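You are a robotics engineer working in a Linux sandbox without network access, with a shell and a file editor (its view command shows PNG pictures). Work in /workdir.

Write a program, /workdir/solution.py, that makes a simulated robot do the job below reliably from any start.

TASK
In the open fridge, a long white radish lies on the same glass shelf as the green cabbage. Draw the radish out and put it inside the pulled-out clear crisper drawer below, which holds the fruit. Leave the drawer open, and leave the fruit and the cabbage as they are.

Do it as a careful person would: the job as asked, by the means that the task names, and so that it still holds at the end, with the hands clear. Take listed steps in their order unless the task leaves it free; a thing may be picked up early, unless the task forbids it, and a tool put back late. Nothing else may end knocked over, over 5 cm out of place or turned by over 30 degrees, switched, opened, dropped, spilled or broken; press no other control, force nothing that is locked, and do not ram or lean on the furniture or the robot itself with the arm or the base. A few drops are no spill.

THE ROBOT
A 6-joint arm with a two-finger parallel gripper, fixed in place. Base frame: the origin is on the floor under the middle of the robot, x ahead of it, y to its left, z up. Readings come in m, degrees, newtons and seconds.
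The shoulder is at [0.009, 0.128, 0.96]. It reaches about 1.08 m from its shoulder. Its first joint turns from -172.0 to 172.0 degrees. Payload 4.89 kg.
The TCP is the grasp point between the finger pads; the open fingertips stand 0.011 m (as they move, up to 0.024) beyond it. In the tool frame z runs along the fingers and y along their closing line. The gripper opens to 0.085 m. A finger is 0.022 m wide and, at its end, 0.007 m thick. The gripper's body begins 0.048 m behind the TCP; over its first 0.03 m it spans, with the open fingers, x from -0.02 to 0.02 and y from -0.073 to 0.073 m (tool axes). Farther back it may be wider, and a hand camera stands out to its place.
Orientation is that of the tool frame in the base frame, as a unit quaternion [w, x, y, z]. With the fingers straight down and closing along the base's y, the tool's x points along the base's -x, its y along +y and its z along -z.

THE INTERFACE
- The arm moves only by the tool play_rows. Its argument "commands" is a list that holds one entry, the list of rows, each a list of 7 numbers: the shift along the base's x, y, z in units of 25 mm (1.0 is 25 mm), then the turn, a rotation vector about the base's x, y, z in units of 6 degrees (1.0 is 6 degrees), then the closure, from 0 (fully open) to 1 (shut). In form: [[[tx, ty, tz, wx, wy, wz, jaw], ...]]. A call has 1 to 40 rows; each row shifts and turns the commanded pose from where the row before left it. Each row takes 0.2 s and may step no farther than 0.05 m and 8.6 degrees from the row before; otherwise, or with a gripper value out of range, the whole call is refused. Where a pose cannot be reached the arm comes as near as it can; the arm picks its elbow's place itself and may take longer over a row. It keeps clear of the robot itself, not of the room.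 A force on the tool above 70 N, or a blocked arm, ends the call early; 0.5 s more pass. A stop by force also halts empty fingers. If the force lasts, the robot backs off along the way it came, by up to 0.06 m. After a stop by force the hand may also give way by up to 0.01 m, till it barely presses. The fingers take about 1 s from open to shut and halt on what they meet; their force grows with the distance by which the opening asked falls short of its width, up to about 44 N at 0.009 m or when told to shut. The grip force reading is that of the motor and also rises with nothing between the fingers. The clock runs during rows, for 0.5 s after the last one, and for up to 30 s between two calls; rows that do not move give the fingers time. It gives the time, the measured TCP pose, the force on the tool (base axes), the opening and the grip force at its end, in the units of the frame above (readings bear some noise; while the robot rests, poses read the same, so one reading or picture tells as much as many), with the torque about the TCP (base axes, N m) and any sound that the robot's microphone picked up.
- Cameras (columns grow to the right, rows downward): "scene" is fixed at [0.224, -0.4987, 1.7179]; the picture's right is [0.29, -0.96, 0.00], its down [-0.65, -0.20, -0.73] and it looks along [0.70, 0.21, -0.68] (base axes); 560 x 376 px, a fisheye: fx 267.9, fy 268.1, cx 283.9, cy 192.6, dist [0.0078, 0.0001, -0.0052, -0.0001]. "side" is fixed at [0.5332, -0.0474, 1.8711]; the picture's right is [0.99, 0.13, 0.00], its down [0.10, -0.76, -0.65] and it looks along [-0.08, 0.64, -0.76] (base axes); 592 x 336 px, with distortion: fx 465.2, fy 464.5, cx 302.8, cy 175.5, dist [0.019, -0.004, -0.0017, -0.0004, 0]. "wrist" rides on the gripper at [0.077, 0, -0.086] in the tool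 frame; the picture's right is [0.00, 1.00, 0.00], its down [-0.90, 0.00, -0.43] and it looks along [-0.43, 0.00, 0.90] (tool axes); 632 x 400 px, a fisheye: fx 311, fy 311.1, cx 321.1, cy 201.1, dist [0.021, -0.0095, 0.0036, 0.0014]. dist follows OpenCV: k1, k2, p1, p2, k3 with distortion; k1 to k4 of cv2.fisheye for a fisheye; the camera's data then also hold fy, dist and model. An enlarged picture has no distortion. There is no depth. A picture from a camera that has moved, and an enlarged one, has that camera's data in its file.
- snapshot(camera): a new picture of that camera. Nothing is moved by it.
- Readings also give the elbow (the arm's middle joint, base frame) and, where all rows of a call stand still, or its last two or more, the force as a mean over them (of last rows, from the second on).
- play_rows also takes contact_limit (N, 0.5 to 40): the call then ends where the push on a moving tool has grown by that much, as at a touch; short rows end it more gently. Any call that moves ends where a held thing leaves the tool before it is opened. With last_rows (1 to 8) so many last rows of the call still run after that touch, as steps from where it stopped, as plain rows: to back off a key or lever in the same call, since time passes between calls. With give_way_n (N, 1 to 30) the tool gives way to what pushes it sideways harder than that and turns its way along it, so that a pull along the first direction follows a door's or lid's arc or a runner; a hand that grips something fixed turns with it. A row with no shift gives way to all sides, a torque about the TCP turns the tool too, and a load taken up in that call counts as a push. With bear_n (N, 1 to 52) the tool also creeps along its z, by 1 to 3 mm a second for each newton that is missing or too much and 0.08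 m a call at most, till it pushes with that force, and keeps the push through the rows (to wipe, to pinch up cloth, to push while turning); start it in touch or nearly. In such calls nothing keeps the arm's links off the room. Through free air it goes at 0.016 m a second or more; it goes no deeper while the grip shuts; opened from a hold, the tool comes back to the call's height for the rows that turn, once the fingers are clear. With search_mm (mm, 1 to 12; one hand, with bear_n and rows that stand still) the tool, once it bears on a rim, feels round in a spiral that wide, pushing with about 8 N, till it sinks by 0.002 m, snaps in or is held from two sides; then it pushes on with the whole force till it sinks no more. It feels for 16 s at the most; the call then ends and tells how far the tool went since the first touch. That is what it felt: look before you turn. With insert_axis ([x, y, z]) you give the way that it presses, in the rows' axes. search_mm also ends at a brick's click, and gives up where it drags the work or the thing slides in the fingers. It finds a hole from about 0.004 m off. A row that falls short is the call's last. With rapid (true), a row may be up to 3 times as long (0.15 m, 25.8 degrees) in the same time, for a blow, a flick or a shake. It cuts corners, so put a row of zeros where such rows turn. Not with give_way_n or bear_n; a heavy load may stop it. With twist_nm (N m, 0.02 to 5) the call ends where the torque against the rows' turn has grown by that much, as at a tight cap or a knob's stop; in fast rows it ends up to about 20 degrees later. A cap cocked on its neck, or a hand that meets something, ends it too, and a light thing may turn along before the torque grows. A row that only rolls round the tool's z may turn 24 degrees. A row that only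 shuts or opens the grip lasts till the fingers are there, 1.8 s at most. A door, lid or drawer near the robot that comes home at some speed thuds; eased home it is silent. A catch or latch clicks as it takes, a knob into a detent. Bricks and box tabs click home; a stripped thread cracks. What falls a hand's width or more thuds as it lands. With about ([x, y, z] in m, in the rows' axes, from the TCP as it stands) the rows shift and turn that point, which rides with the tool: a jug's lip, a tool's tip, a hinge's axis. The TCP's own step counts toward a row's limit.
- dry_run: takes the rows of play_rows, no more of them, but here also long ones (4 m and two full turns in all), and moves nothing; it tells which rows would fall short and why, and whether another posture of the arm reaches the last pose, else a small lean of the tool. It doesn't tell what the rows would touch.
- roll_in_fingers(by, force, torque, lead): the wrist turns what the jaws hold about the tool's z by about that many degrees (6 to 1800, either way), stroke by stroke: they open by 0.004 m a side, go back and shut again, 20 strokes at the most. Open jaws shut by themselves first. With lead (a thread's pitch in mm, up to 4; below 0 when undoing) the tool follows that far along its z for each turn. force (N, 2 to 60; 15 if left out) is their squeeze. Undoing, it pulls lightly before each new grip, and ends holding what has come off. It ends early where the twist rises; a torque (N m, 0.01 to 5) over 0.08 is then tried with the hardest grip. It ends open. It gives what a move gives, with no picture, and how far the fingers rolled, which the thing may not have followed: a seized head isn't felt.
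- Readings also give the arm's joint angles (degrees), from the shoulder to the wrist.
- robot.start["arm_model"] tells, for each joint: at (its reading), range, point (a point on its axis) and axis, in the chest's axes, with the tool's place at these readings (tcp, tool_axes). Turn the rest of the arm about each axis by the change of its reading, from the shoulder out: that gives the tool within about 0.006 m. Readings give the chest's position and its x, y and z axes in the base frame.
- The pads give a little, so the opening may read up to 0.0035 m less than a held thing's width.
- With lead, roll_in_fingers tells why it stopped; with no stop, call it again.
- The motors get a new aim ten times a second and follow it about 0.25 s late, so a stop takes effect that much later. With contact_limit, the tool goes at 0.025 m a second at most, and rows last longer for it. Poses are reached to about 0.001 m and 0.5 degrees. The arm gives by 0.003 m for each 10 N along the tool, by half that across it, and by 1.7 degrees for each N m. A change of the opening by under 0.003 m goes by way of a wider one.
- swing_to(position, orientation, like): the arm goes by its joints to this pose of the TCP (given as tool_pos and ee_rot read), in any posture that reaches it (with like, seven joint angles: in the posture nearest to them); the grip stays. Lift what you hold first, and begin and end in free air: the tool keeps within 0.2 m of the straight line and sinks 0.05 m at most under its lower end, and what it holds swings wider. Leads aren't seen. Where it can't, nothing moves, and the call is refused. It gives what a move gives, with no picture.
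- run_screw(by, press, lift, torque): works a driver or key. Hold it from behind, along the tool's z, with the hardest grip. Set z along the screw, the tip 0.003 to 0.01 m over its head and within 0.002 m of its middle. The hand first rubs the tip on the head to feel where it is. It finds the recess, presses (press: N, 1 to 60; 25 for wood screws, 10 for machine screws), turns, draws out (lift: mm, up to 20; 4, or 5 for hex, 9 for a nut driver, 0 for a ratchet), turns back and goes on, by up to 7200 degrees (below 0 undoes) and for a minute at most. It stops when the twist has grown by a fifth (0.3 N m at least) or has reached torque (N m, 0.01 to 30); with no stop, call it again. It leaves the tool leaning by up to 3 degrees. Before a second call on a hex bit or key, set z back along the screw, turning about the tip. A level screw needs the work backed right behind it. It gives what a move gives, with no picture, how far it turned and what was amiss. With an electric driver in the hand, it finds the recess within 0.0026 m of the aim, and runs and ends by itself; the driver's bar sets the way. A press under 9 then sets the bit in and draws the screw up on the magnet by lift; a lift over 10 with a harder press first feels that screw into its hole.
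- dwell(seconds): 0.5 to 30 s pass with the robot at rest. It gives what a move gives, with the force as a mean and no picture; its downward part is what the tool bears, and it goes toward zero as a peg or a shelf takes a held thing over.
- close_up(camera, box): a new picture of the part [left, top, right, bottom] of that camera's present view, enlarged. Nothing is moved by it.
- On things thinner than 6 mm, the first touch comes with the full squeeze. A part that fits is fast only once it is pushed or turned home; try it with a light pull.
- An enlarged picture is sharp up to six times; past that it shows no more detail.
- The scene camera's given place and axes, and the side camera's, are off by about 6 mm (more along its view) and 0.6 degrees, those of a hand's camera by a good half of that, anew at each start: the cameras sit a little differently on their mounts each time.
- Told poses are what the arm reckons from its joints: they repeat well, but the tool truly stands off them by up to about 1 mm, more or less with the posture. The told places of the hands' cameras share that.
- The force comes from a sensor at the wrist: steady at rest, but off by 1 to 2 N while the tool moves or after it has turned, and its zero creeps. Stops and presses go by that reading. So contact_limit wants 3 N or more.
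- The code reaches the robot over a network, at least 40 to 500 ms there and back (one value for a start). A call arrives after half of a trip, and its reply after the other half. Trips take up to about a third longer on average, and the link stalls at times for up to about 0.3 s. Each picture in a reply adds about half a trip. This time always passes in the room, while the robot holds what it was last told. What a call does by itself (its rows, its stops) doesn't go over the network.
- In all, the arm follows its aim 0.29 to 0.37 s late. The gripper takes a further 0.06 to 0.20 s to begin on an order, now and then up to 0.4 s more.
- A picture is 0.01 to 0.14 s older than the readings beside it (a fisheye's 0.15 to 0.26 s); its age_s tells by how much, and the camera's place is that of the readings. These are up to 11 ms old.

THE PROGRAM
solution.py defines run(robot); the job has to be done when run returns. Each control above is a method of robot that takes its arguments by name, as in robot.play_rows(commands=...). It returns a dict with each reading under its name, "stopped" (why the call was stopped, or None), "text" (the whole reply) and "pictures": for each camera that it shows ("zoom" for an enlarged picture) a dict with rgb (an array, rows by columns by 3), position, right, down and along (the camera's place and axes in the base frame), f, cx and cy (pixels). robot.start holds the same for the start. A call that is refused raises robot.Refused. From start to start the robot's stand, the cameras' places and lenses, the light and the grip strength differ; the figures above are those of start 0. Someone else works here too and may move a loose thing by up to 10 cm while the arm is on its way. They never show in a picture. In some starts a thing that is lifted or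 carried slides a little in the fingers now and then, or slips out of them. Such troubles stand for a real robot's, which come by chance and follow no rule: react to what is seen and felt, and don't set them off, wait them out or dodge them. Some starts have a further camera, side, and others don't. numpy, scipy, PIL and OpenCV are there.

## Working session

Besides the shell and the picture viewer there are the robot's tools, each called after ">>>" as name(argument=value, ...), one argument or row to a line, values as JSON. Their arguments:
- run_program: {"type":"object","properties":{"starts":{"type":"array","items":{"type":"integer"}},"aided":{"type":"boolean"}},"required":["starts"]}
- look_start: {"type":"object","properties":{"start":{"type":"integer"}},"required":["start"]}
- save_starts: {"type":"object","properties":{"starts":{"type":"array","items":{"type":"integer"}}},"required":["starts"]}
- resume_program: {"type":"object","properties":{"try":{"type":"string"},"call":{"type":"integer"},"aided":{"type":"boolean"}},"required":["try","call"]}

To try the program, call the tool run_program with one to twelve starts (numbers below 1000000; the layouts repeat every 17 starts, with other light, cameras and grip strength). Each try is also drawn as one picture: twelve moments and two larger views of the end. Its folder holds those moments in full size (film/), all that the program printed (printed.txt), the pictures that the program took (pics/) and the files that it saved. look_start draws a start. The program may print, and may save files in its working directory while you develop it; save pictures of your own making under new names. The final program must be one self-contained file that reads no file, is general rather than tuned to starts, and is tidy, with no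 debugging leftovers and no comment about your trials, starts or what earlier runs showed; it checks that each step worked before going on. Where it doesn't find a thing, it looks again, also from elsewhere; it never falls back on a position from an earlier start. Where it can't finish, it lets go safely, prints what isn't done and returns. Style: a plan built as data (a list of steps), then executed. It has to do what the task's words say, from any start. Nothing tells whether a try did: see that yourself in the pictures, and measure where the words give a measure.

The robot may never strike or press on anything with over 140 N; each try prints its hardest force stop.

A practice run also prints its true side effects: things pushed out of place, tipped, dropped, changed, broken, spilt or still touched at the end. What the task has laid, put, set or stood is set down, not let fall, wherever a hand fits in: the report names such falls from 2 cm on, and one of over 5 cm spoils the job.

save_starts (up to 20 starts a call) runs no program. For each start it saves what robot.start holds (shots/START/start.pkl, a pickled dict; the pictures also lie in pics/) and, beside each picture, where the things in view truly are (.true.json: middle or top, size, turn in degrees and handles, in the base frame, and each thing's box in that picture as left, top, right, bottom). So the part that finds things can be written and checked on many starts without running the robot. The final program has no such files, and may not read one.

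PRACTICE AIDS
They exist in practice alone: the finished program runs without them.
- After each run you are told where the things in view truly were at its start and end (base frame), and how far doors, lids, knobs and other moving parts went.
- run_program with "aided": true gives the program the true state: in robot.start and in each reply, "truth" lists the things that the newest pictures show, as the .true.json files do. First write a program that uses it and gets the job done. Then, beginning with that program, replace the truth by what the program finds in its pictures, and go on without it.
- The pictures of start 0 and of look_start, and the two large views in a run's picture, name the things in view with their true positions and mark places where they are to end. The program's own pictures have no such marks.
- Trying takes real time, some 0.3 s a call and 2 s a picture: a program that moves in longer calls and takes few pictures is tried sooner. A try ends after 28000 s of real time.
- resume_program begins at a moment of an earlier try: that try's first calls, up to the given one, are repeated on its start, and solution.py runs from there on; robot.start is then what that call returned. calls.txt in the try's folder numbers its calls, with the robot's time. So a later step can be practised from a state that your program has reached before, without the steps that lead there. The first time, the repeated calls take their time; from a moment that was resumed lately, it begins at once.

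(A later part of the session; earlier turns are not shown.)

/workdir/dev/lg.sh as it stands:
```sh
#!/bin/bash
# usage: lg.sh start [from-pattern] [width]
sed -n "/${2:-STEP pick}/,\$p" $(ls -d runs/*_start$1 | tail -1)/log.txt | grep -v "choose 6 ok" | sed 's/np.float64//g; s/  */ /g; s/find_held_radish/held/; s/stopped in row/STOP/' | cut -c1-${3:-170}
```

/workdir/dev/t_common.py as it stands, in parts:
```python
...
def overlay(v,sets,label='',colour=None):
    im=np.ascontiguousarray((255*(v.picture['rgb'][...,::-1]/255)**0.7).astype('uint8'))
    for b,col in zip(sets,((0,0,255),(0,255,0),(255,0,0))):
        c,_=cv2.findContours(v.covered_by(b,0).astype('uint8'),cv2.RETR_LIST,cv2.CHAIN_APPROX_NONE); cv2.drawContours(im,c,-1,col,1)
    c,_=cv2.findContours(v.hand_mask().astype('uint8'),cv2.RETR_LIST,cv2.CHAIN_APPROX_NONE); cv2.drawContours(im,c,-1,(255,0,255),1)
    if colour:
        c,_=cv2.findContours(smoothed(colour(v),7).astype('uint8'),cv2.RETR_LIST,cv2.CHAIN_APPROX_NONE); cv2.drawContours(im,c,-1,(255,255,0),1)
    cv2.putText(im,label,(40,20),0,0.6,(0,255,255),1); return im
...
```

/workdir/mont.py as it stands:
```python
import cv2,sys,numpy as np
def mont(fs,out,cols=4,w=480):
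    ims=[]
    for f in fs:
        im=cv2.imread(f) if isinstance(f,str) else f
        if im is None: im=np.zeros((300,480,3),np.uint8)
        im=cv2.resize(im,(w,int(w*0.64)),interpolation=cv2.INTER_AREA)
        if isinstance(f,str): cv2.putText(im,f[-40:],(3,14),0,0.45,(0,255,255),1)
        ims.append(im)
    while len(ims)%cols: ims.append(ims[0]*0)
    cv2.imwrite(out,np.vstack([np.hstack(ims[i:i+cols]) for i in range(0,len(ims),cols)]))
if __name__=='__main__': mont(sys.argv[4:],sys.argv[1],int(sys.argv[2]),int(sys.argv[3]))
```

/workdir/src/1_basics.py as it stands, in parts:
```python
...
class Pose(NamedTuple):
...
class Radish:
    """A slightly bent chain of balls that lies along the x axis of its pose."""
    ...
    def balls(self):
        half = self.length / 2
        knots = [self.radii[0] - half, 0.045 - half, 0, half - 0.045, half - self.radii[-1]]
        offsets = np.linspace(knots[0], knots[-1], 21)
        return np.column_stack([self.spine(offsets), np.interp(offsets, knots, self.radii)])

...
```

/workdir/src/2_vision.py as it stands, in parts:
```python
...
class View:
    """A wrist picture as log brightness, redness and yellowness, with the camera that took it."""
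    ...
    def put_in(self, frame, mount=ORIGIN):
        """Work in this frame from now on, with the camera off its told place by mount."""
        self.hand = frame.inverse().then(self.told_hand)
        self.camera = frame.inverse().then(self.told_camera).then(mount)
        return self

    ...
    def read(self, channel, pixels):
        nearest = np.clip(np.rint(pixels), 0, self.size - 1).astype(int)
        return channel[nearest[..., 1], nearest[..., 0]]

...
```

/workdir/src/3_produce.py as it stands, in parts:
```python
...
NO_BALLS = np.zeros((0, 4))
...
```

```bash
cd /workdir && grep -HiE "leant|hardest|blocked|reach|stops so|NONE [^N]" runs/014_*/log.txt | cut -c1-220 | head -20
```

```text
runs/014_start24/log.txt:  choose 0 NONE None 0.0
runs/014_start24/log.txt:  choose 30 NONE (-4, 31, np.float64(-15.2), ['[ -5. -54.  55.] p59 h-19', '[-32. -89.  55.] p59 h-30', '[ -70. -137.   55.] p59 h-58', '[ -73. -141.   55.] p59 h-90']) 0.8
runs/014_start24/log.txt:  choose 54 NONE (-11, 22, np.float64(-11.4), ['[  4. -91.  29.] p57 h2', '[  3. -48. -38.] p57 h2']) 0.1
runs/014_start24/log.txt:  choose 30 NONE (-12, 31, np.float64(-28.8), ['[  3. -28.  60.] p40 h-11', '[-10. -77.  60.] p40 h-20', '[ -28. -144.   60.] p40 h-44', '[ -30. -150.   60.] p40 h-70']) 0.6
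runs/014_start24/log.txt:  choose 54 NONE (-4, 22, np.float64(-3.8), ['[ -6. -95.  26.] p57 h-7', '[ -1. -52. -41.] p57 h-7']) 0.1
runs/014_start25/log.txt:  choose 0 NONE None 0.0
runs/014_start26/log.txt:  choose 0 NONE None 0.0
runs/014_start27/log.txt:  choose 0 NONE None 0.0
runs/014_start28/log.txt:  choose 0 NONE None 0.0
runs/014_start28/log.txt:  choose 30 NONE (-16, 22, np.float64(-31.0), ['[ -5. -48.  77.] p57 h-19', '[-28. -92.  77.] p57 h-27', '[ -60. -153.   77.] p57 h-47', '[ -63. -159.   77.] p57 h-70']) 0.7
runs/014_start28/log.txt:  choose 54 NONE (4, 22, np.float64(4.0), ['[ -12. -104.   20.] p57 h-11', '[ -3. -61. -47.] p57 h-11']) 0.2
runs/014_start29/log.txt:  choose 0 NONE None 0.0
runs/014_start30/log.txt:  choose 0 NONE None 0.0
runs/014_start31/log.txt:  choose 0 NONE None 0.0
runs/014_start32/log.txt:  choose 0 NONE None 0.0
runs/014_start33/log.txt:  choose 0 NONE None 0.0
runs/014_start34/log.txt:  choose 0 NONE None 0.0
runs/014_start54/log.txt:  choose 0 NONE None 0.0
```

```bash
cd /workdir && dev/lg.sh 24 "STEP pick" 150 | head -64; echo; dev/lg.sh 26 "STEP carry" 150 | head -40
```

```text
STEP pick the radish up
 choose 24 ok (12, 22, (3.2), ['[ -6. -79. 82.] p57 h-7', '[ 5. 9. 36.] p57 h-7']) 0.1
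 t 54.9 2 [ -7. -80. 82.] p57 h-7 F [-0.3 -0.3 0.6] w 0.0852 0.1 
 confirm_radish #9 mid [ 6. 20. 36.] head -6 slope 1 hf 174 0.93
 t 60.8 17 [ 4. 8. 36.] p57 h-7 F [-0.1 0.1 0.7] w 0.0852 0.1 
 confirm_radish #10 mid [ 6. 25. 35.] head -6 slope 1 hf 174 0.95
 t 63.6 1 [ 4. 8. 36.] p57 h-7 F [ 0.1 -1.1 0.1] w 0.0716 23.5 
 t 64.9 3 [ 3. -4. 52.] p57 h-7 F [ 0.6 -0. 0.2] w 0.0728 0.2 
 TRUE white radish [ 7. 12. 37.] (-138.0, 2)
PRINT Could not pick the radish up: the radish slipped out of the fingers.
 t 66.6 1 [ 3. -4. 52.] p57 h-7 F [ 0. 0.4 -0.1] w 0.0852 0.0 
 choose 3 ok (12, 22, (7.9), ['[ -7. -93. 97.] p57 h-7']) 0.0
 t 71.5 18 [ -8. -94. 98.] p57 h-7 F [ 0.4 0.8 -0.2] w 0.0852 0.0 
STEP find the radish, the cabbage and the fruit
 t 73.5 6 [ -41. -211. 161.] p75 h0 F [-0.9 0.1 -0.4] w 0.0852 0.0 
 t 75.8 3 [ -41. -161. 126.] p88 h0 F [-0.5 0.2 0.4] w 0.0852 0.0 
 t 78.6 5 [ 59. -131. 126.] p90 h0 F [-1.3 -0.1 -0.1] w 0.0852 0.0 
 t 81.2 4 [ 49. -126. 151.] p68 h0 F [-0.1 0.1 0. ] w 0.0852 0.0 
 t 84.0 5 [ -71. -126. 126.] p60 h-25 F [ 0.1 -0.1 1.1] w 0.0852 0.1 
 find_radish #15 mid [ 5. 9. 34.] head -6 slope 1 hf 173 0.96
STEP draw the radish to the shelf's edge
 choose 33 ok (15, 22, (6.0), ['[ -7. -87. 83.] p59 h-6', '[ 3. -0. 34.] p59 h-6']) 0.1
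STEP pick the radish up
 choose 33 ok (15, 22, (6.0), ['[ -7. -87. 83.] p59 h-6', '[ 3. -0. 34.] p59 h-6']) 0.1
 t 87.6 4 [ -7. -88. 83.] p59 h-6 F [ 0.6 -0. 0.6] w 0.0852 0.0 
 confirm_radish #16 mid [ 5. 9. 34.] head -6 slope 1 hf 173 0.94
 t 93.4 17 [ 2. -2. 34.] p59 h-6 F [-0.1 -0.4 -0.2] w 0.0852 0.0 
 confirm_radish #17 mid [ 4. 10. 34.] head -5 slope 1 hf 173 0.96
 t 96.3 1 [ 3. -2. 34.] p59 h-7 F [ 2.2 -1.5 1.5] w 0.0716 24.0 
 t 97.7 3 [ 1. -12. 46.] p59 h-7 F [-0.2 -0.4 -8.1] w 0.0716 23.9 
 TRUE white radish [ 5. 0. 48.] (-138.0, 1)
 held #18 mid [ 3. -2. 45.] head -6 slope 1 hf 183 0.96
STEP carry it over the drawer
 choose 30 ok (11, 4, (3.8), ['[ 1. -12. 46.] p59 h-6', '[ -3. -53. 46.] p59 h-19', '[ -10. -109. 46.] p59 h-52', '[ -10. -114. 46.] p59 h-90']) 0.8
 t 100.5 1 [ -0. -13. 46.] p59 h-7 F [-0.2 0.2 -8.1] w 0.0716 23.8 
 held #19 mid [ 1. -3. 43.] head -6 slope 1 hf 181 0.96
 t 103.0 4 [ -5. -53. 46.] p59 h-19 F [-0.3 1.7 0.2] w 0.0732 24.1 
 TRUE white radish [ 6. -46. -38.] (-119.0, 79)
 held #20 mid [ 1. -50. -36.] head 16 slope 84 hf 3 0.97
PRINT The radish slid in the fingers and now slopes by 84 degrees.
 choose 30 NONE (-4, 31, (-15.2), ['[ -5. -54. 55.] p59 h-19', '[-32. -89. 55.] p59 h-30', '[ -70. -137. 55.] p59 h-58', '[ -73. -141. 55.] p59 h-90']
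PRINT Could not carry it over the drawer: there is no clear way to a free part of the drawer.
 held #21 mid [ 1. -50. -36.] head 16 slope 84 hf 3 0.97
 t 108.0 40 [ -4. -52. 46.] p60 h-19 F [-0.1 0.4 0. ] w 0.0732 23.6 STOP 3: the force on the tool changed by 
 TRUE white radish [ 6. -46. -38.] (-122.0, 78)
 held #22 mid [ 2. -49. -36.] head 13 slope 83 hf 3 0.97
 t 110.1 40 [ -4. -51. 46.] p60 h-19 F [ 0.1 0.5 -0.4] w 0.0732 24.0 STOP 3: the force on the tool changed by 
 held #23 mid [ 2. -50. -36.] head 11 slope 82 hf 3 0.97
 t 112.3 40 [ -3. -50. 45.] p61 h-19 F [0.3 1.3 0.4] w 0.0732 23.5 STOP 3: the force on the tool changed by 
 TRUE white radish [ 5. -48. -39.] (-126.0, 75)
 held #24 mid [ 1. -51. -37.] head 6 slope 81 hf 2 0.97
 t 114.5 40 [ -3. -50. 45.] p62 h-19 F [-0.6 -0.5 -0.4] w 0.0732 23.7 STOP 3: the force on the tool changed by 
 TRUE white radish [ 6. -49. -39.] (-128.0, 75)
 held #25 mid [ 1. -52. -38.] head 4 slope 80 hf 2 0.98
 t 116.7 40 [ -3. -50. 45.] p62 h-19 F [ 0.1 -0.2 0.3] w 0.0732 23.1 STOP 3: the force on the tool changed by 
PRINT While letting go: the radish does not come to lie flat.
 t 118.0 1 [ -3. -50. 45.] p62 h-19 F [0.6 0.1 0.2] w 0.0852 0.0 
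 choose 3 ok (36, 5, (29.9), ['[ -30. -130. 98.] p62 h-19']) 0.0
 t 122.6 17 [ -30. -128. 97.] p62 h-19 F [ 0.1 -0. -0.1] w 0.0852 0.0 
STEP find the radish, the cabbage and the fruit
 t 124.4 5 [ -40. -209. 159.] p75 h0 F [-0.7 0.1 -0.9] w 0.0852 0.2 
 t 126.8 3 [ -40. -158. 125.] p88 h-0 F [-1.1 -0.1 -0.9] w 0.0852 0.0 
 t 129.5 5 [ 60. -129. 125.] p90 h-0 F [-1.1 -0.1 -0.9] w 0.0852 0.1 
 t 132.1 4 [ 51. -124. 149.] p68 h0 F [-0.1 0.3 -1.4] w 0.0852 0.1 

STEP carry it over the drawer
 choose 30 ok (9, 4, (1.8), ['[ 2. -3. 49.] p57 h-7', '[ -4. -47. 49.] p57 h-19', '[ -13. -109. 49.] p57 h-53', '[ -14. -114. 49.] p57 h-90']) 0.7
 t 72.9 1 [ 3. -4. 49.] p57 h-7 F [-0.5 1.1 -8.6] w 0.0716 21.1 
 held #12 mid [ 5. 11. 43.] head -6 slope 1 hf 178 0.97
 t 77.1 4 [ -3. -48. 47.] p58 h-20 F [-0.4 -0.5 -2.5] w 0.0739 21.0 
 TRUE white radish [ 7. -41. -10.] (-126.0, 73)
 held #13 mid [ 3. -41. -2.] head 1 slope 76 hf 41 0.94
PRINT The radish slid in the fingers and now slopes by 76 degrees.
 choose 30 ok (4, 31, (-8.1), ['[ -3. -48. 47.] p58 h-19', '[-26. -80. 47.] p58 h-30', '[ -56. -123. 47.] p58 h-58', '[ -59. -127. 47.] p58 h-90']) 0.
 t 81.4 1 [ -3. -49. 45.] p58 h-19 F [-0.4 0.1 -2.5] w 0.0739 21.4 
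 TRUE white radish [ 7. -42. -12.] (-126.0, 72)
 held #14 mid [ 3. -42. -5.] head 0 slope 75 hf 38 0.94
 t 84.7 4 [-25. -81. 45.] p58 h-30 F [ 0.6 -0.1 -2.3] w 0.0739 20.8 
 TRUE white radish [-14. -75. -12.] (-137.0, 72)
 held #15 mid [-17. -74. -4.] head -10 slope 75 hf 38 0.96
 t 88.9 8 [ -56. -124. 45.] p58 h-58 F [ 0.5 -0.5 -4.8] w 0.0739 20.8 
 TRUE white radish [ -44. -125. -12.] (-164.0, 73)
 held #16 mid [ -45. -121. -5.] head -36 slope 75 hf 38 0.95
 t 93.0 8 [ -58. -128. 45.] p58 h-90 F [ 0.8 -1.1 -5.8] w 0.0739 21.2 
 TRUE white radish [ -49. -135. -12.] (164.0, 73)
 held #17 mid [ -47. -132. -5.] head -69 slope 74 hf 38 0.95
STEP lower it into the drawer
 t 96.2 3 [ -58. -130. 30.] p58 h-90 F [ 0. 0. -1.9] w 0.0739 20.9 
 TRUE white radish [ -49. -137. -27.] (164.0, 73)
 held #18 mid [ -47. -132. -21.] head -70 slope 73 hf 23 0.96
 t 100.2 21 [ -58. -130. 17.] p58 h-90 F [ 1.2 0.2 -0.1] w 0.0739 21.0 STOP 8: the force on the tool changed by 
 TRUE white radish [ -48. -137. -40.] (164.0, 73)
STEP lay it flat
 held #19 mid [ -46. -132. -34.] head -70 slope 73 hf 10 0.95
 t 111.7 40 [ 40. -129. -32.] p76 h-90 F [-1.8 -0.6 -2.9] w 0.0737 20.9 
 TRUE white radish [ 17. -136. -80.] (145.0, 37)
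 t 119.8 36 [ 81. -129. -111.] p90 h-90 F [-0.9 0.1 -0.3] w 0.0731 19.3 STOP 36: the force on the tool changed b 
 TRUE white radish [ 40. -136. -135.] (143.0, 18)
 held #20 mid [ 25. -133. -137.] head -85 slope 6 hf -4 0.97
PRINT The radish slid in the fingers and now slopes by 6 degrees.
STEP let go of it
 t 125.0 1 [ 81. -129. -111.] p90 h-90 F [-0.8 0.4 -0.4] w 0.0853 0.0 
 TRUE white radish [ 39. -131. -135.] (143.0, 11)
 choose 3 ok (14, 0, (10.6), ['[ 81. -129. -31.] p90 h-90']) 0.0
 t 129.5 14 [ 80. -129. -33.] p90 h-90 F [-0.4 0.8 -1.2] w 0.0853 0.0 
```

```bash
cd /workdir && cat >> dev/t_common.py <<'E'
def load(run):
    L=[]
    for s in pickle.load(open(f'runs/{run}/views.pkl','rb')):
        v=View(s['pic'],Pose(*s['hand']),s['opening'],s['white']).put_in(Pose(*s['frame']),Pose(*s['mount'])); v.others=s['others']; v.step=s['step']
        r=s['radish']; v.radish=r and Radish(Pose(*r[0]),*r[1:]); L.append(v)
    return L
E
cat > dev/sv.py <<'E'
# usage: sv.py COLS W run:i,j,k  -> m.png (expected radish red, colour mask cyan)
exec(open('dev/t_common.py').read())
ims=[]
for a in sys.argv[3:]:
    run,ks=a.split(':'); V=load(run)
    for k in map(int,ks.split(',')):
        v=V[k]; ims.append(overlay(v,[v.radish.balls() if v.radish else NO_BALLS,v.others],f'{run} #{k}',radish_colour))
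mont(ims,'m.png',int(sys.argv[1]),int(sys.argv[2]))
E
python dev/sv.py 3 560 014_start34:5,9,10 014_start28:13,16,19
```

```text
(no output)
```

View /workdir/m.png

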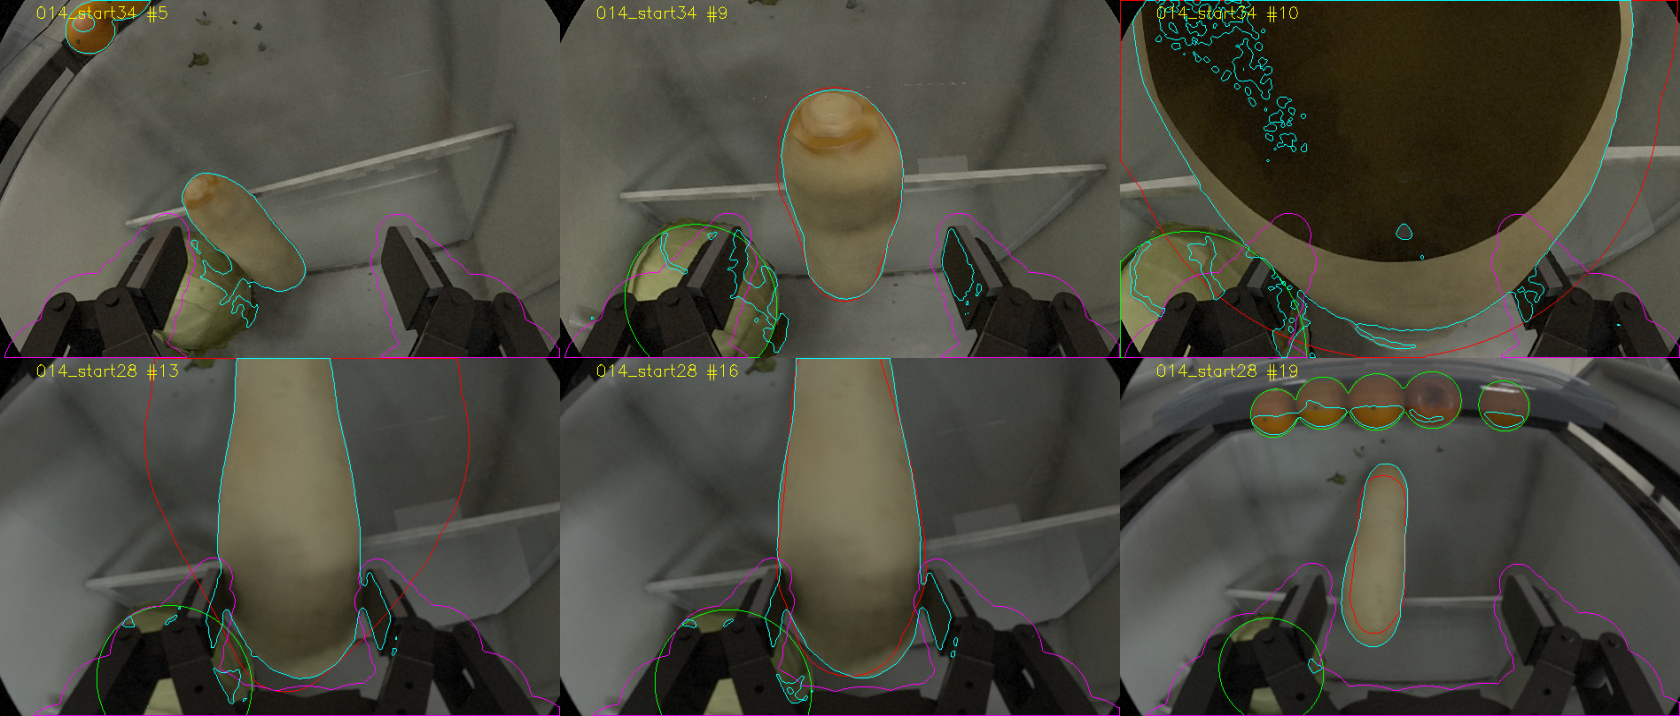

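```bash
cd /workdir && wc -l src/*.py dev/* && cat src/1_basics.py src/4_room.py src/5_arm.py
```

```text
  184 src/1_basics.py
  259 src/2_vision.py
  167 src/3_produce.py
   76 src/4_room.py
   87 src/5_arm.py
  423 src/6_job.py
   64 dev/base.py
    4 dev/cal.pkl
   48 dev/cal.py
    7 dev/cam.py
   19 dev/col.py
   18 dev/col2.py
   16 dev/e1.py
   27 dev/e2.py
   26 dev/e3.py
   32 dev/e4.py
    9 dev/e5.py
   13 dev/e6.py
   15 dev/e7.py
   13 dev/grid.py
   58 dev/hook.py
    3 dev/lg.sh
    3 dev/log.py
   11 dev/show.py
    8 dev/sv.py
    9 dev/t1.py
   12 dev/t2.py
   13 dev/t3.py
   24 dev/t4.py
   29 dev/t_common.py
   21 dev/wire.py
 1698 total
"""Draw the white radish off its fridge shelf and lay it in the open crisper drawer.

Everything is measured with the wrist camera. Places are given in the fridge's frame: its origin
is the middle of the lowest shelf's front edge, x runs to the right, y into the fridge and z up.
Lengths are in metres and angles in degrees. PLAN, at the end of the file, lists the steps.
"""
from dataclasses import dataclass, replace
from itertools import product
from typing import Callable, NamedTuple, Optional

import cv2
import numpy as np
from scipy.ndimage import map_coordinates
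from scipy.optimize import least_squares
from scipy.spatial.transform import Rotation

RIGHT, INWARD, UP = np.eye(3)

# The fridge's build, in its own frame.
DRAWER_FLOOR = -0.172
DRAWER_RIM = -0.045
DRAWER_SIDE = 0.225
DRAWER_FRONT = -0.26
DRAWER_BACK = 0.036

# Rough sizes of the produce; the pictures refine them.
FRUIT_RADIUS = 0.037
CABBAGE_RADIUS = 0.082
RADISH_RADIUS = 0.036
RADISH_LENGTH = 0.268


class Setback(Exception):
    """A step did not do what it should."""


# ---------------------------------------------------------------- geometry

def unit(vectors):
    vectors = np.asarray(vectors, float)
    return vectors / (np.linalg.norm(vectors, axis=-1, keepdims=True) + 1e-12)


def turn(axis, degrees):
    return Rotation.from_rotvec(unit(axis) * degrees, degrees=True).as_matrix()


def turn_between(before, after):
    return Rotation.from_matrix(after @ before.T).as_rotvec(degrees=True)


def heading_of(vector):
    """How far a vector points to the left of +y."""
    return float(np.degrees(np.arctan2(-vector[0], vector[1])))


def wrapped(degrees, period=360):
    return (degrees + period / 2) % period - period / 2


def hand_axes(pitch, heading=0.0):
    """Tool axes with the fingers pitched down, closing level, and the camera on the low side."""
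    level = np.column_stack([-UP, -RIGHT, INWARD])
    return turn(UP, heading) @ turn(RIGHT, -pitch) @ level


class Pose(NamedTuple):
    place: np.ndarray
    axes: np.ndarray

    def outer(self, points):
        return self.place + np.asarray(points) @ self.axes.T

    def inner(self, points):
        return (np.asarray(points) - self.place) @ self.axes

    def then(self, pose):
        return Pose(self.outer(pose.place), self.axes @ pose.axes)

    def inverse(self):
        return Pose(-self.place @ self.axes, self.axes.T)

    def shifted(self, shift):
        return Pose(self.place + shift, self.axes)

    def backed(self, distance):
        return self.shifted(-distance * self.axes[:, 2])


ORIGIN = Pose(np.zeros(3), np.eye(3))


def poses_along(start, path, shift=0.012, angle=5.0):
    """The poses from start through a path, in steps of at most this shift and angle."""
    poses = []
    for goal in path:
        way, spin = goal.place - start.place, turn_between(start.axes, goal.axes)
        count = int(np.ceil(max(np.linalg.norm(way) / shift, np.linalg.norm(spin) / angle, 1)))
        shares = np.arange(1, count + 1)[:, None] / count
        spins = Rotation.from_rotvec(shares * spin, degrees=True).as_matrix()
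        poses += map(Pose, start.place + shares * way, spins @ start.axes)
        start = goal
    return poses


def moved(balls, pose):
    """Balls are rows of x, y, z and radius; this carries them from a pose's frame outward."""
    return np.column_stack([pose.outer(balls[:, :3]), balls[:, 3]])


@dataclass(frozen=True)
class Radish:
    """A slightly bent chain of balls that lies along the x axis of its pose."""
    pose: Pose
    length: float = RADISH_LENGTH
    radii: tuple = (0.021, 0.033, RADISH_RADIUS, 0.033, 0.021)
    bend: tuple = (0.0, 0.0, 0.0)

    @classmethod
    def lying(cls, middle, along):
        along = unit(along)
        across = unit(np.cross(UP + 1e-3 * RIGHT, along))
        return cls(Pose(np.asarray(middle), np.column_stack([along, across, np.cross(along, across)])))

    @property
    def middle(self):
        return self.pose.place

    @property
    def along(self):
        return self.pose.axes[:, 0]

    @property
    def slope(self):
        return float(np.degrees(np.arcsin(min(1.0, abs(self.along[2])))))

    def spine(self, offsets):
        """Points of its centre line at these distances from its middle."""
        offsets = np.asarray(offsets, float)
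        share = offsets / (self.length / 2)
        bow, wave = share ** 2 - 0.25, 2 * share ** 3 - 0.9 * share
        sideways = self.bend[0] * bow + self.bend[1] * wave
        return self.pose.outer(np.stack([offsets, sideways, self.bend[2] * bow], -1))

    def balls(self):
        half = self.length / 2
        knots = [self.radii[0] - half, 0.045 - half, 0, half - 0.045, half - self.radii[-1]]
        offsets = np.linspace(knots[0], knots[-1], 21)
        return np.column_stack([self.spine(offsets), np.interp(offsets, knots, self.radii)])

    def carried(self, before, after):
        """Where it is once a hand that holds it has gone from one pose to another."""
        return replace(self, pose=after.then(before.inverse().then(self.pose)))

    def varied(self, change):
        """Changed by a shift (3), a swing (2), a length (1), radii (5) and a bend (3)."""
        swing = Rotation.from_rotvec([0, change[3], change[4]]).as_matrix()
        return Radish(Pose(self.middle + change[:3], self.pose.axes @ swing), self.length + change[5],
                      tuple(self.radii + change[6:11]), tuple(self.bend + change[11:14]))


def hand_balls(opening):
    """The hand and its camera in the tool frame; the first FINGER_BALLS rows are the pads."""
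    half, reach = opening / 2, min(0.013, 0.3 * (0.085 - opening))
    pads = [(x, side * (half + r), z + reach, r)
            for side, x in product((-1, 1), (-0.007, 0.007))
            for z, r in ((0.007, 0.004), (-0.003, 0.005), (-0.014, 0.006), (-0.025, 0.007))]
    links = [(front * x, side * y, z, r)
             for side, front in product((-1, 1), (-1, 1))
             for x, y, z, r in ((0.006, half + 0.011, reach - 0.042, 0.013),
                                (0.004, 0.6 * half + 0.031, -0.06, 0.014),
                                (0.004, 0.2 * half + 0.051, -0.08, 0.014),
                                (0.011, 0.5 * half + 0.008, -0.058, 0.008),
                                (0.012, 0.018, -0.1, 0.026))]
    palm = [(0, y, -0.065, 0.016) for y in (-0.015, 0, 0.015)]
    block = [(-0.046, y, z, 0.014) for y, z in product((-0.01, 0.01), (-0.085, -0.103))]
    camera = [(0.082, 0, -0.098, 0.018), (0.055, 0, -0.11, 0.008)]
    barrel = [(0, 0, z, 0.041) for z in np.linspace(-0.125, -0.245, 9)] + [(0, 0, -0.262, 0.047)]
    return np.array(pads + links + palm + block + camera + barrel)


FINGER_BALLS = 16


# ---------------------------------------------------------------- keeping clear

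UPPER_ARM, FOREARM, WRIST_ASIDE, WRIST_LINK, WRIST_TO_TCP = 0.425, 0.392, 0.134, 0.1, 0.242
FULL_OPENING = 0.085
DOOR_SWING = 115


def door_boxes(side):
    """A door that stands wide open, and its bins."""
    mirror = np.diag([side, 1, 1])
    hinge = Pose(mirror @ (0.321, -0.228, 0), mirror @ turn(UP, DOOR_SWING))
    return [(hinge, (-0.33, -0.04, -0.3), (0, 0.07, 0.6)), (hinge, (-0.28, 0, -0.2), (-0.085, 0.135, 0.45))]


# Each box is a frame and its lowest and highest corner in that frame.
BOXES = door_boxes(1) + door_boxes(-1) + [(ORIGIN, low, high) for low, high in (
    ((-0.26, 0.0, -0.008), (0.26, 0.31, 0.0)),                              # shelves
    ((-0.26, -0.028, 0.2), (0.26, 0.31, 0.21)),
    ((-0.26, -0.027, 0.328), (0.26, 0.31, 0.338)),
    ((-0.33, -0.21, 0.48), (0.33, 0.35, 0.6)),                              # ceiling
    ((-0.33, 0.31, -0.2), (0.33, 0.35, 0.6)),                               # walls
    ((-0.33, -0.2, -0.2), (-0.25, 0.35, 0.6)),
    ((0.25, -0.2, -0.2), (0.33, 0.35, 0.6)),
    ((-0.26, -0.31, -0.3), (0.26, 0.31, DRAWER_FLOOR)),                     # drawer
    ((-0.26, -0.31, -0.2), (0.26, DRAWER_FRONT, -0.005)),
    ((-0.26, DRAWER_BACK, -0.2), (0.26, DRAWER_BACK + 0.02, DRAWER_RIM)),
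    ((-0.26, -0.31, -0.2), (-DRAWER_SIDE, DRAWER_BACK, DRAWER_RIM)),
    ((DRAWER_SIDE, -0.31, -0.2), (0.26, DRAWER_BACK, DRAWER_RIM)))]


def arm_balls(hand, shoulder):
    """The arm's links, elbow up, with the hand at this pose."""
    wrist = hand.backed(WRIST_TO_TCP).place
    x, y, _ = wrist - shoulder
    bearing = np.arctan2(y, x) - np.arcsin(min(1, WRIST_ASIDE / np.hypot(x, y)))
    side = np.array([-np.sin(bearing), np.cos(bearing), 0])
    link = unit(np.cross(hand.axes[:, 2], side))
    knuckle = wrist - WRIST_LINK * link
    cuff = knuckle - WRIST_ASIDE * side
    span, toward = np.linalg.norm(cuff - shoulder), unit(cuff - shoulder)
    ahead = (UPPER_ARM ** 2 - FOREARM ** 2 + span ** 2) / (2 * span)
    elbow = shoulder + ahead * toward + np.sqrt(max(UPPER_ARM ** 2 - ahead ** 2, 0)) * np.cross(toward, side)
    links = ((shoulder + WRIST_ASIDE * side, elbow + WRIST_ASIDE * side, 0.06, 8), (elbow, cuff, 0.045, 14),
             (cuff - 0.02 * side, knuckle, 0.045, 6), (knuckle - 0.02 * link, wrist, 0.045, 5))
    return np.vstack([np.linspace([*start, radius], [*end, radius], count) for start, end, radius, count in links])


def ball_gaps(balls, others):
    """The least gap between some balls and each of the others."""
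    distances = np.linalg.norm(balls[:, None, :3] - others[:, :3], axis=-1)
    return (distances - balls[:, None, 3] - others[:, 3]).min(axis=0)


def box_gaps(balls):
    """The least gap between some balls and each part of the fridge."""
    gaps = []
    for frame, low, high in BOXES:
        points = frame.inner(balls[:, :3])
        beyond = np.maximum(low - points, points - high)
        distances = np.linalg.norm(beyond.clip(0), axis=1) + beyond.max(axis=1).clip(None, 0)
        gaps.append((distances - balls[:, 3]).min())
    return np.array(gaps)


class Option(NamedTuple):
    """A path for the hand, its gaps to the things around, and a cost (in m of gap) for choosing it."""
    path: list
    gaps: np.ndarray
    cost: float = 0.0

    @property
    def merit(self):
        """Roughly its least gap, but each tight spot counts and room beyond 4 cm does not."""
        return -0.006 * np.log(np.exp(-np.r_[self.gaps, 0.04] / 0.006).sum()) - self.cost


# ---------------------------------------------------------------- moving the arm

# Paces: the longest shift and turn of one row.
BRISK, STEADY, GENTLE, CREEPING = (0.025, 6), (0.012, 4), (0.006, 3), (0.003, 1.5)


class Arm:
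    """The robot's controls, with poses in the fridge's frame once that has been found."""

    def __init__(self, robot):
        self.robot, self.reading = robot, robot.start
        self.frame = self.mount = ORIGIN
        self.aim = self.measured()
        self.closure = 0.0
        self.white = None
        self.base = np.add(robot.start["chest position"], robot.start["arm_model"]["point"][0])

    def measured(self):
        w, x, y, z = self.reading["ee_rot"]
        return Pose(np.array(self.reading["tool_pos"]), Rotation.from_quat([x, y, z, w]).as_matrix())

    @property
    def hand(self):
        return self.frame.inverse().then(self.measured())

    @property
    def shoulder(self):
        return self.frame.inner(self.base)

    @property
    def opening(self):
        return self.reading["gripper_width"]

    @property
    def load(self):
        return -self.reading["contact_force"][2]

    @property
    def holding(self):
        return self.closure > 0 and self.opening > 0.04 and self.reading["finger_force"] > 8

    def rows(self, path, pace):
        """The rows for a path, each with the aim (base frame) at which it ends."""
        aims = [self.aim] + poses_along(self.aim, [self.frame.then(pose) for pose in path], *pace)
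        return [(np.r_[(b.place - a.place) / 0.025, turn_between(a.axes, b.axes) / 6, self.closure].tolist(), b)
                for a, b in zip(aims, aims[1:])]

    def reaches(self, path):
        rows = self.rows(path, (0.04, 12))
        if len(rows) > 40:
            rows = self.rows(path, (1.0, 90))
        return "would fall short" not in self.robot.dry_run(commands=[[row for row, _ in rows]])["text"]

    def play(self, rows, **options):
        """Play rows; tells whether the call was stopped."""
        self.reading = self.robot.play_rows(commands=[rows], **options)
        return bool(self.reading["stopped"])

    def move(self, path, pace, touch=None):
        """Follow a path. With touch (N), it ends where the hand meets something, and tells so."""
        held, rows = self.holding, self.rows(path, pace)
        options = {"contact_limit": touch} if touch else {}
        for first in range(0, len(rows), 40):
            part, aims = zip(*rows[first:first + 40])
            stopped = self.play(list(part), **options)
            short = np.linalg.norm(self.measured().place - aims[-1].place) > 0.012
            self.aim = self.measured() if stopped or short else aims[-1]
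            if held and not self.holding:
                raise Setback("the radish slipped out of the fingers")
            if "leant on" in self.reading["text"]:
                raise Setback("the arm touched something")
            if stopped and touch:
                return True
            if stopped or short:
                raise Setback(self.reading["stopped"] or "the arm fell short of its aim")
        return False

    def grip(self, closure):
        self.closure = float(closure)
        self.play([[0, 0, 0, 0, 0, 0, self.closure]])

    def look(self):
        self.play([[0, 0, 0, 0, 0, 0, self.closure]])
        picture = self.robot.snapshot(camera="wrist")["pictures"]["wrist"]
        return View(picture, self.measured(), self.opening, self.white).put_in(self.frame, self.mount)
```

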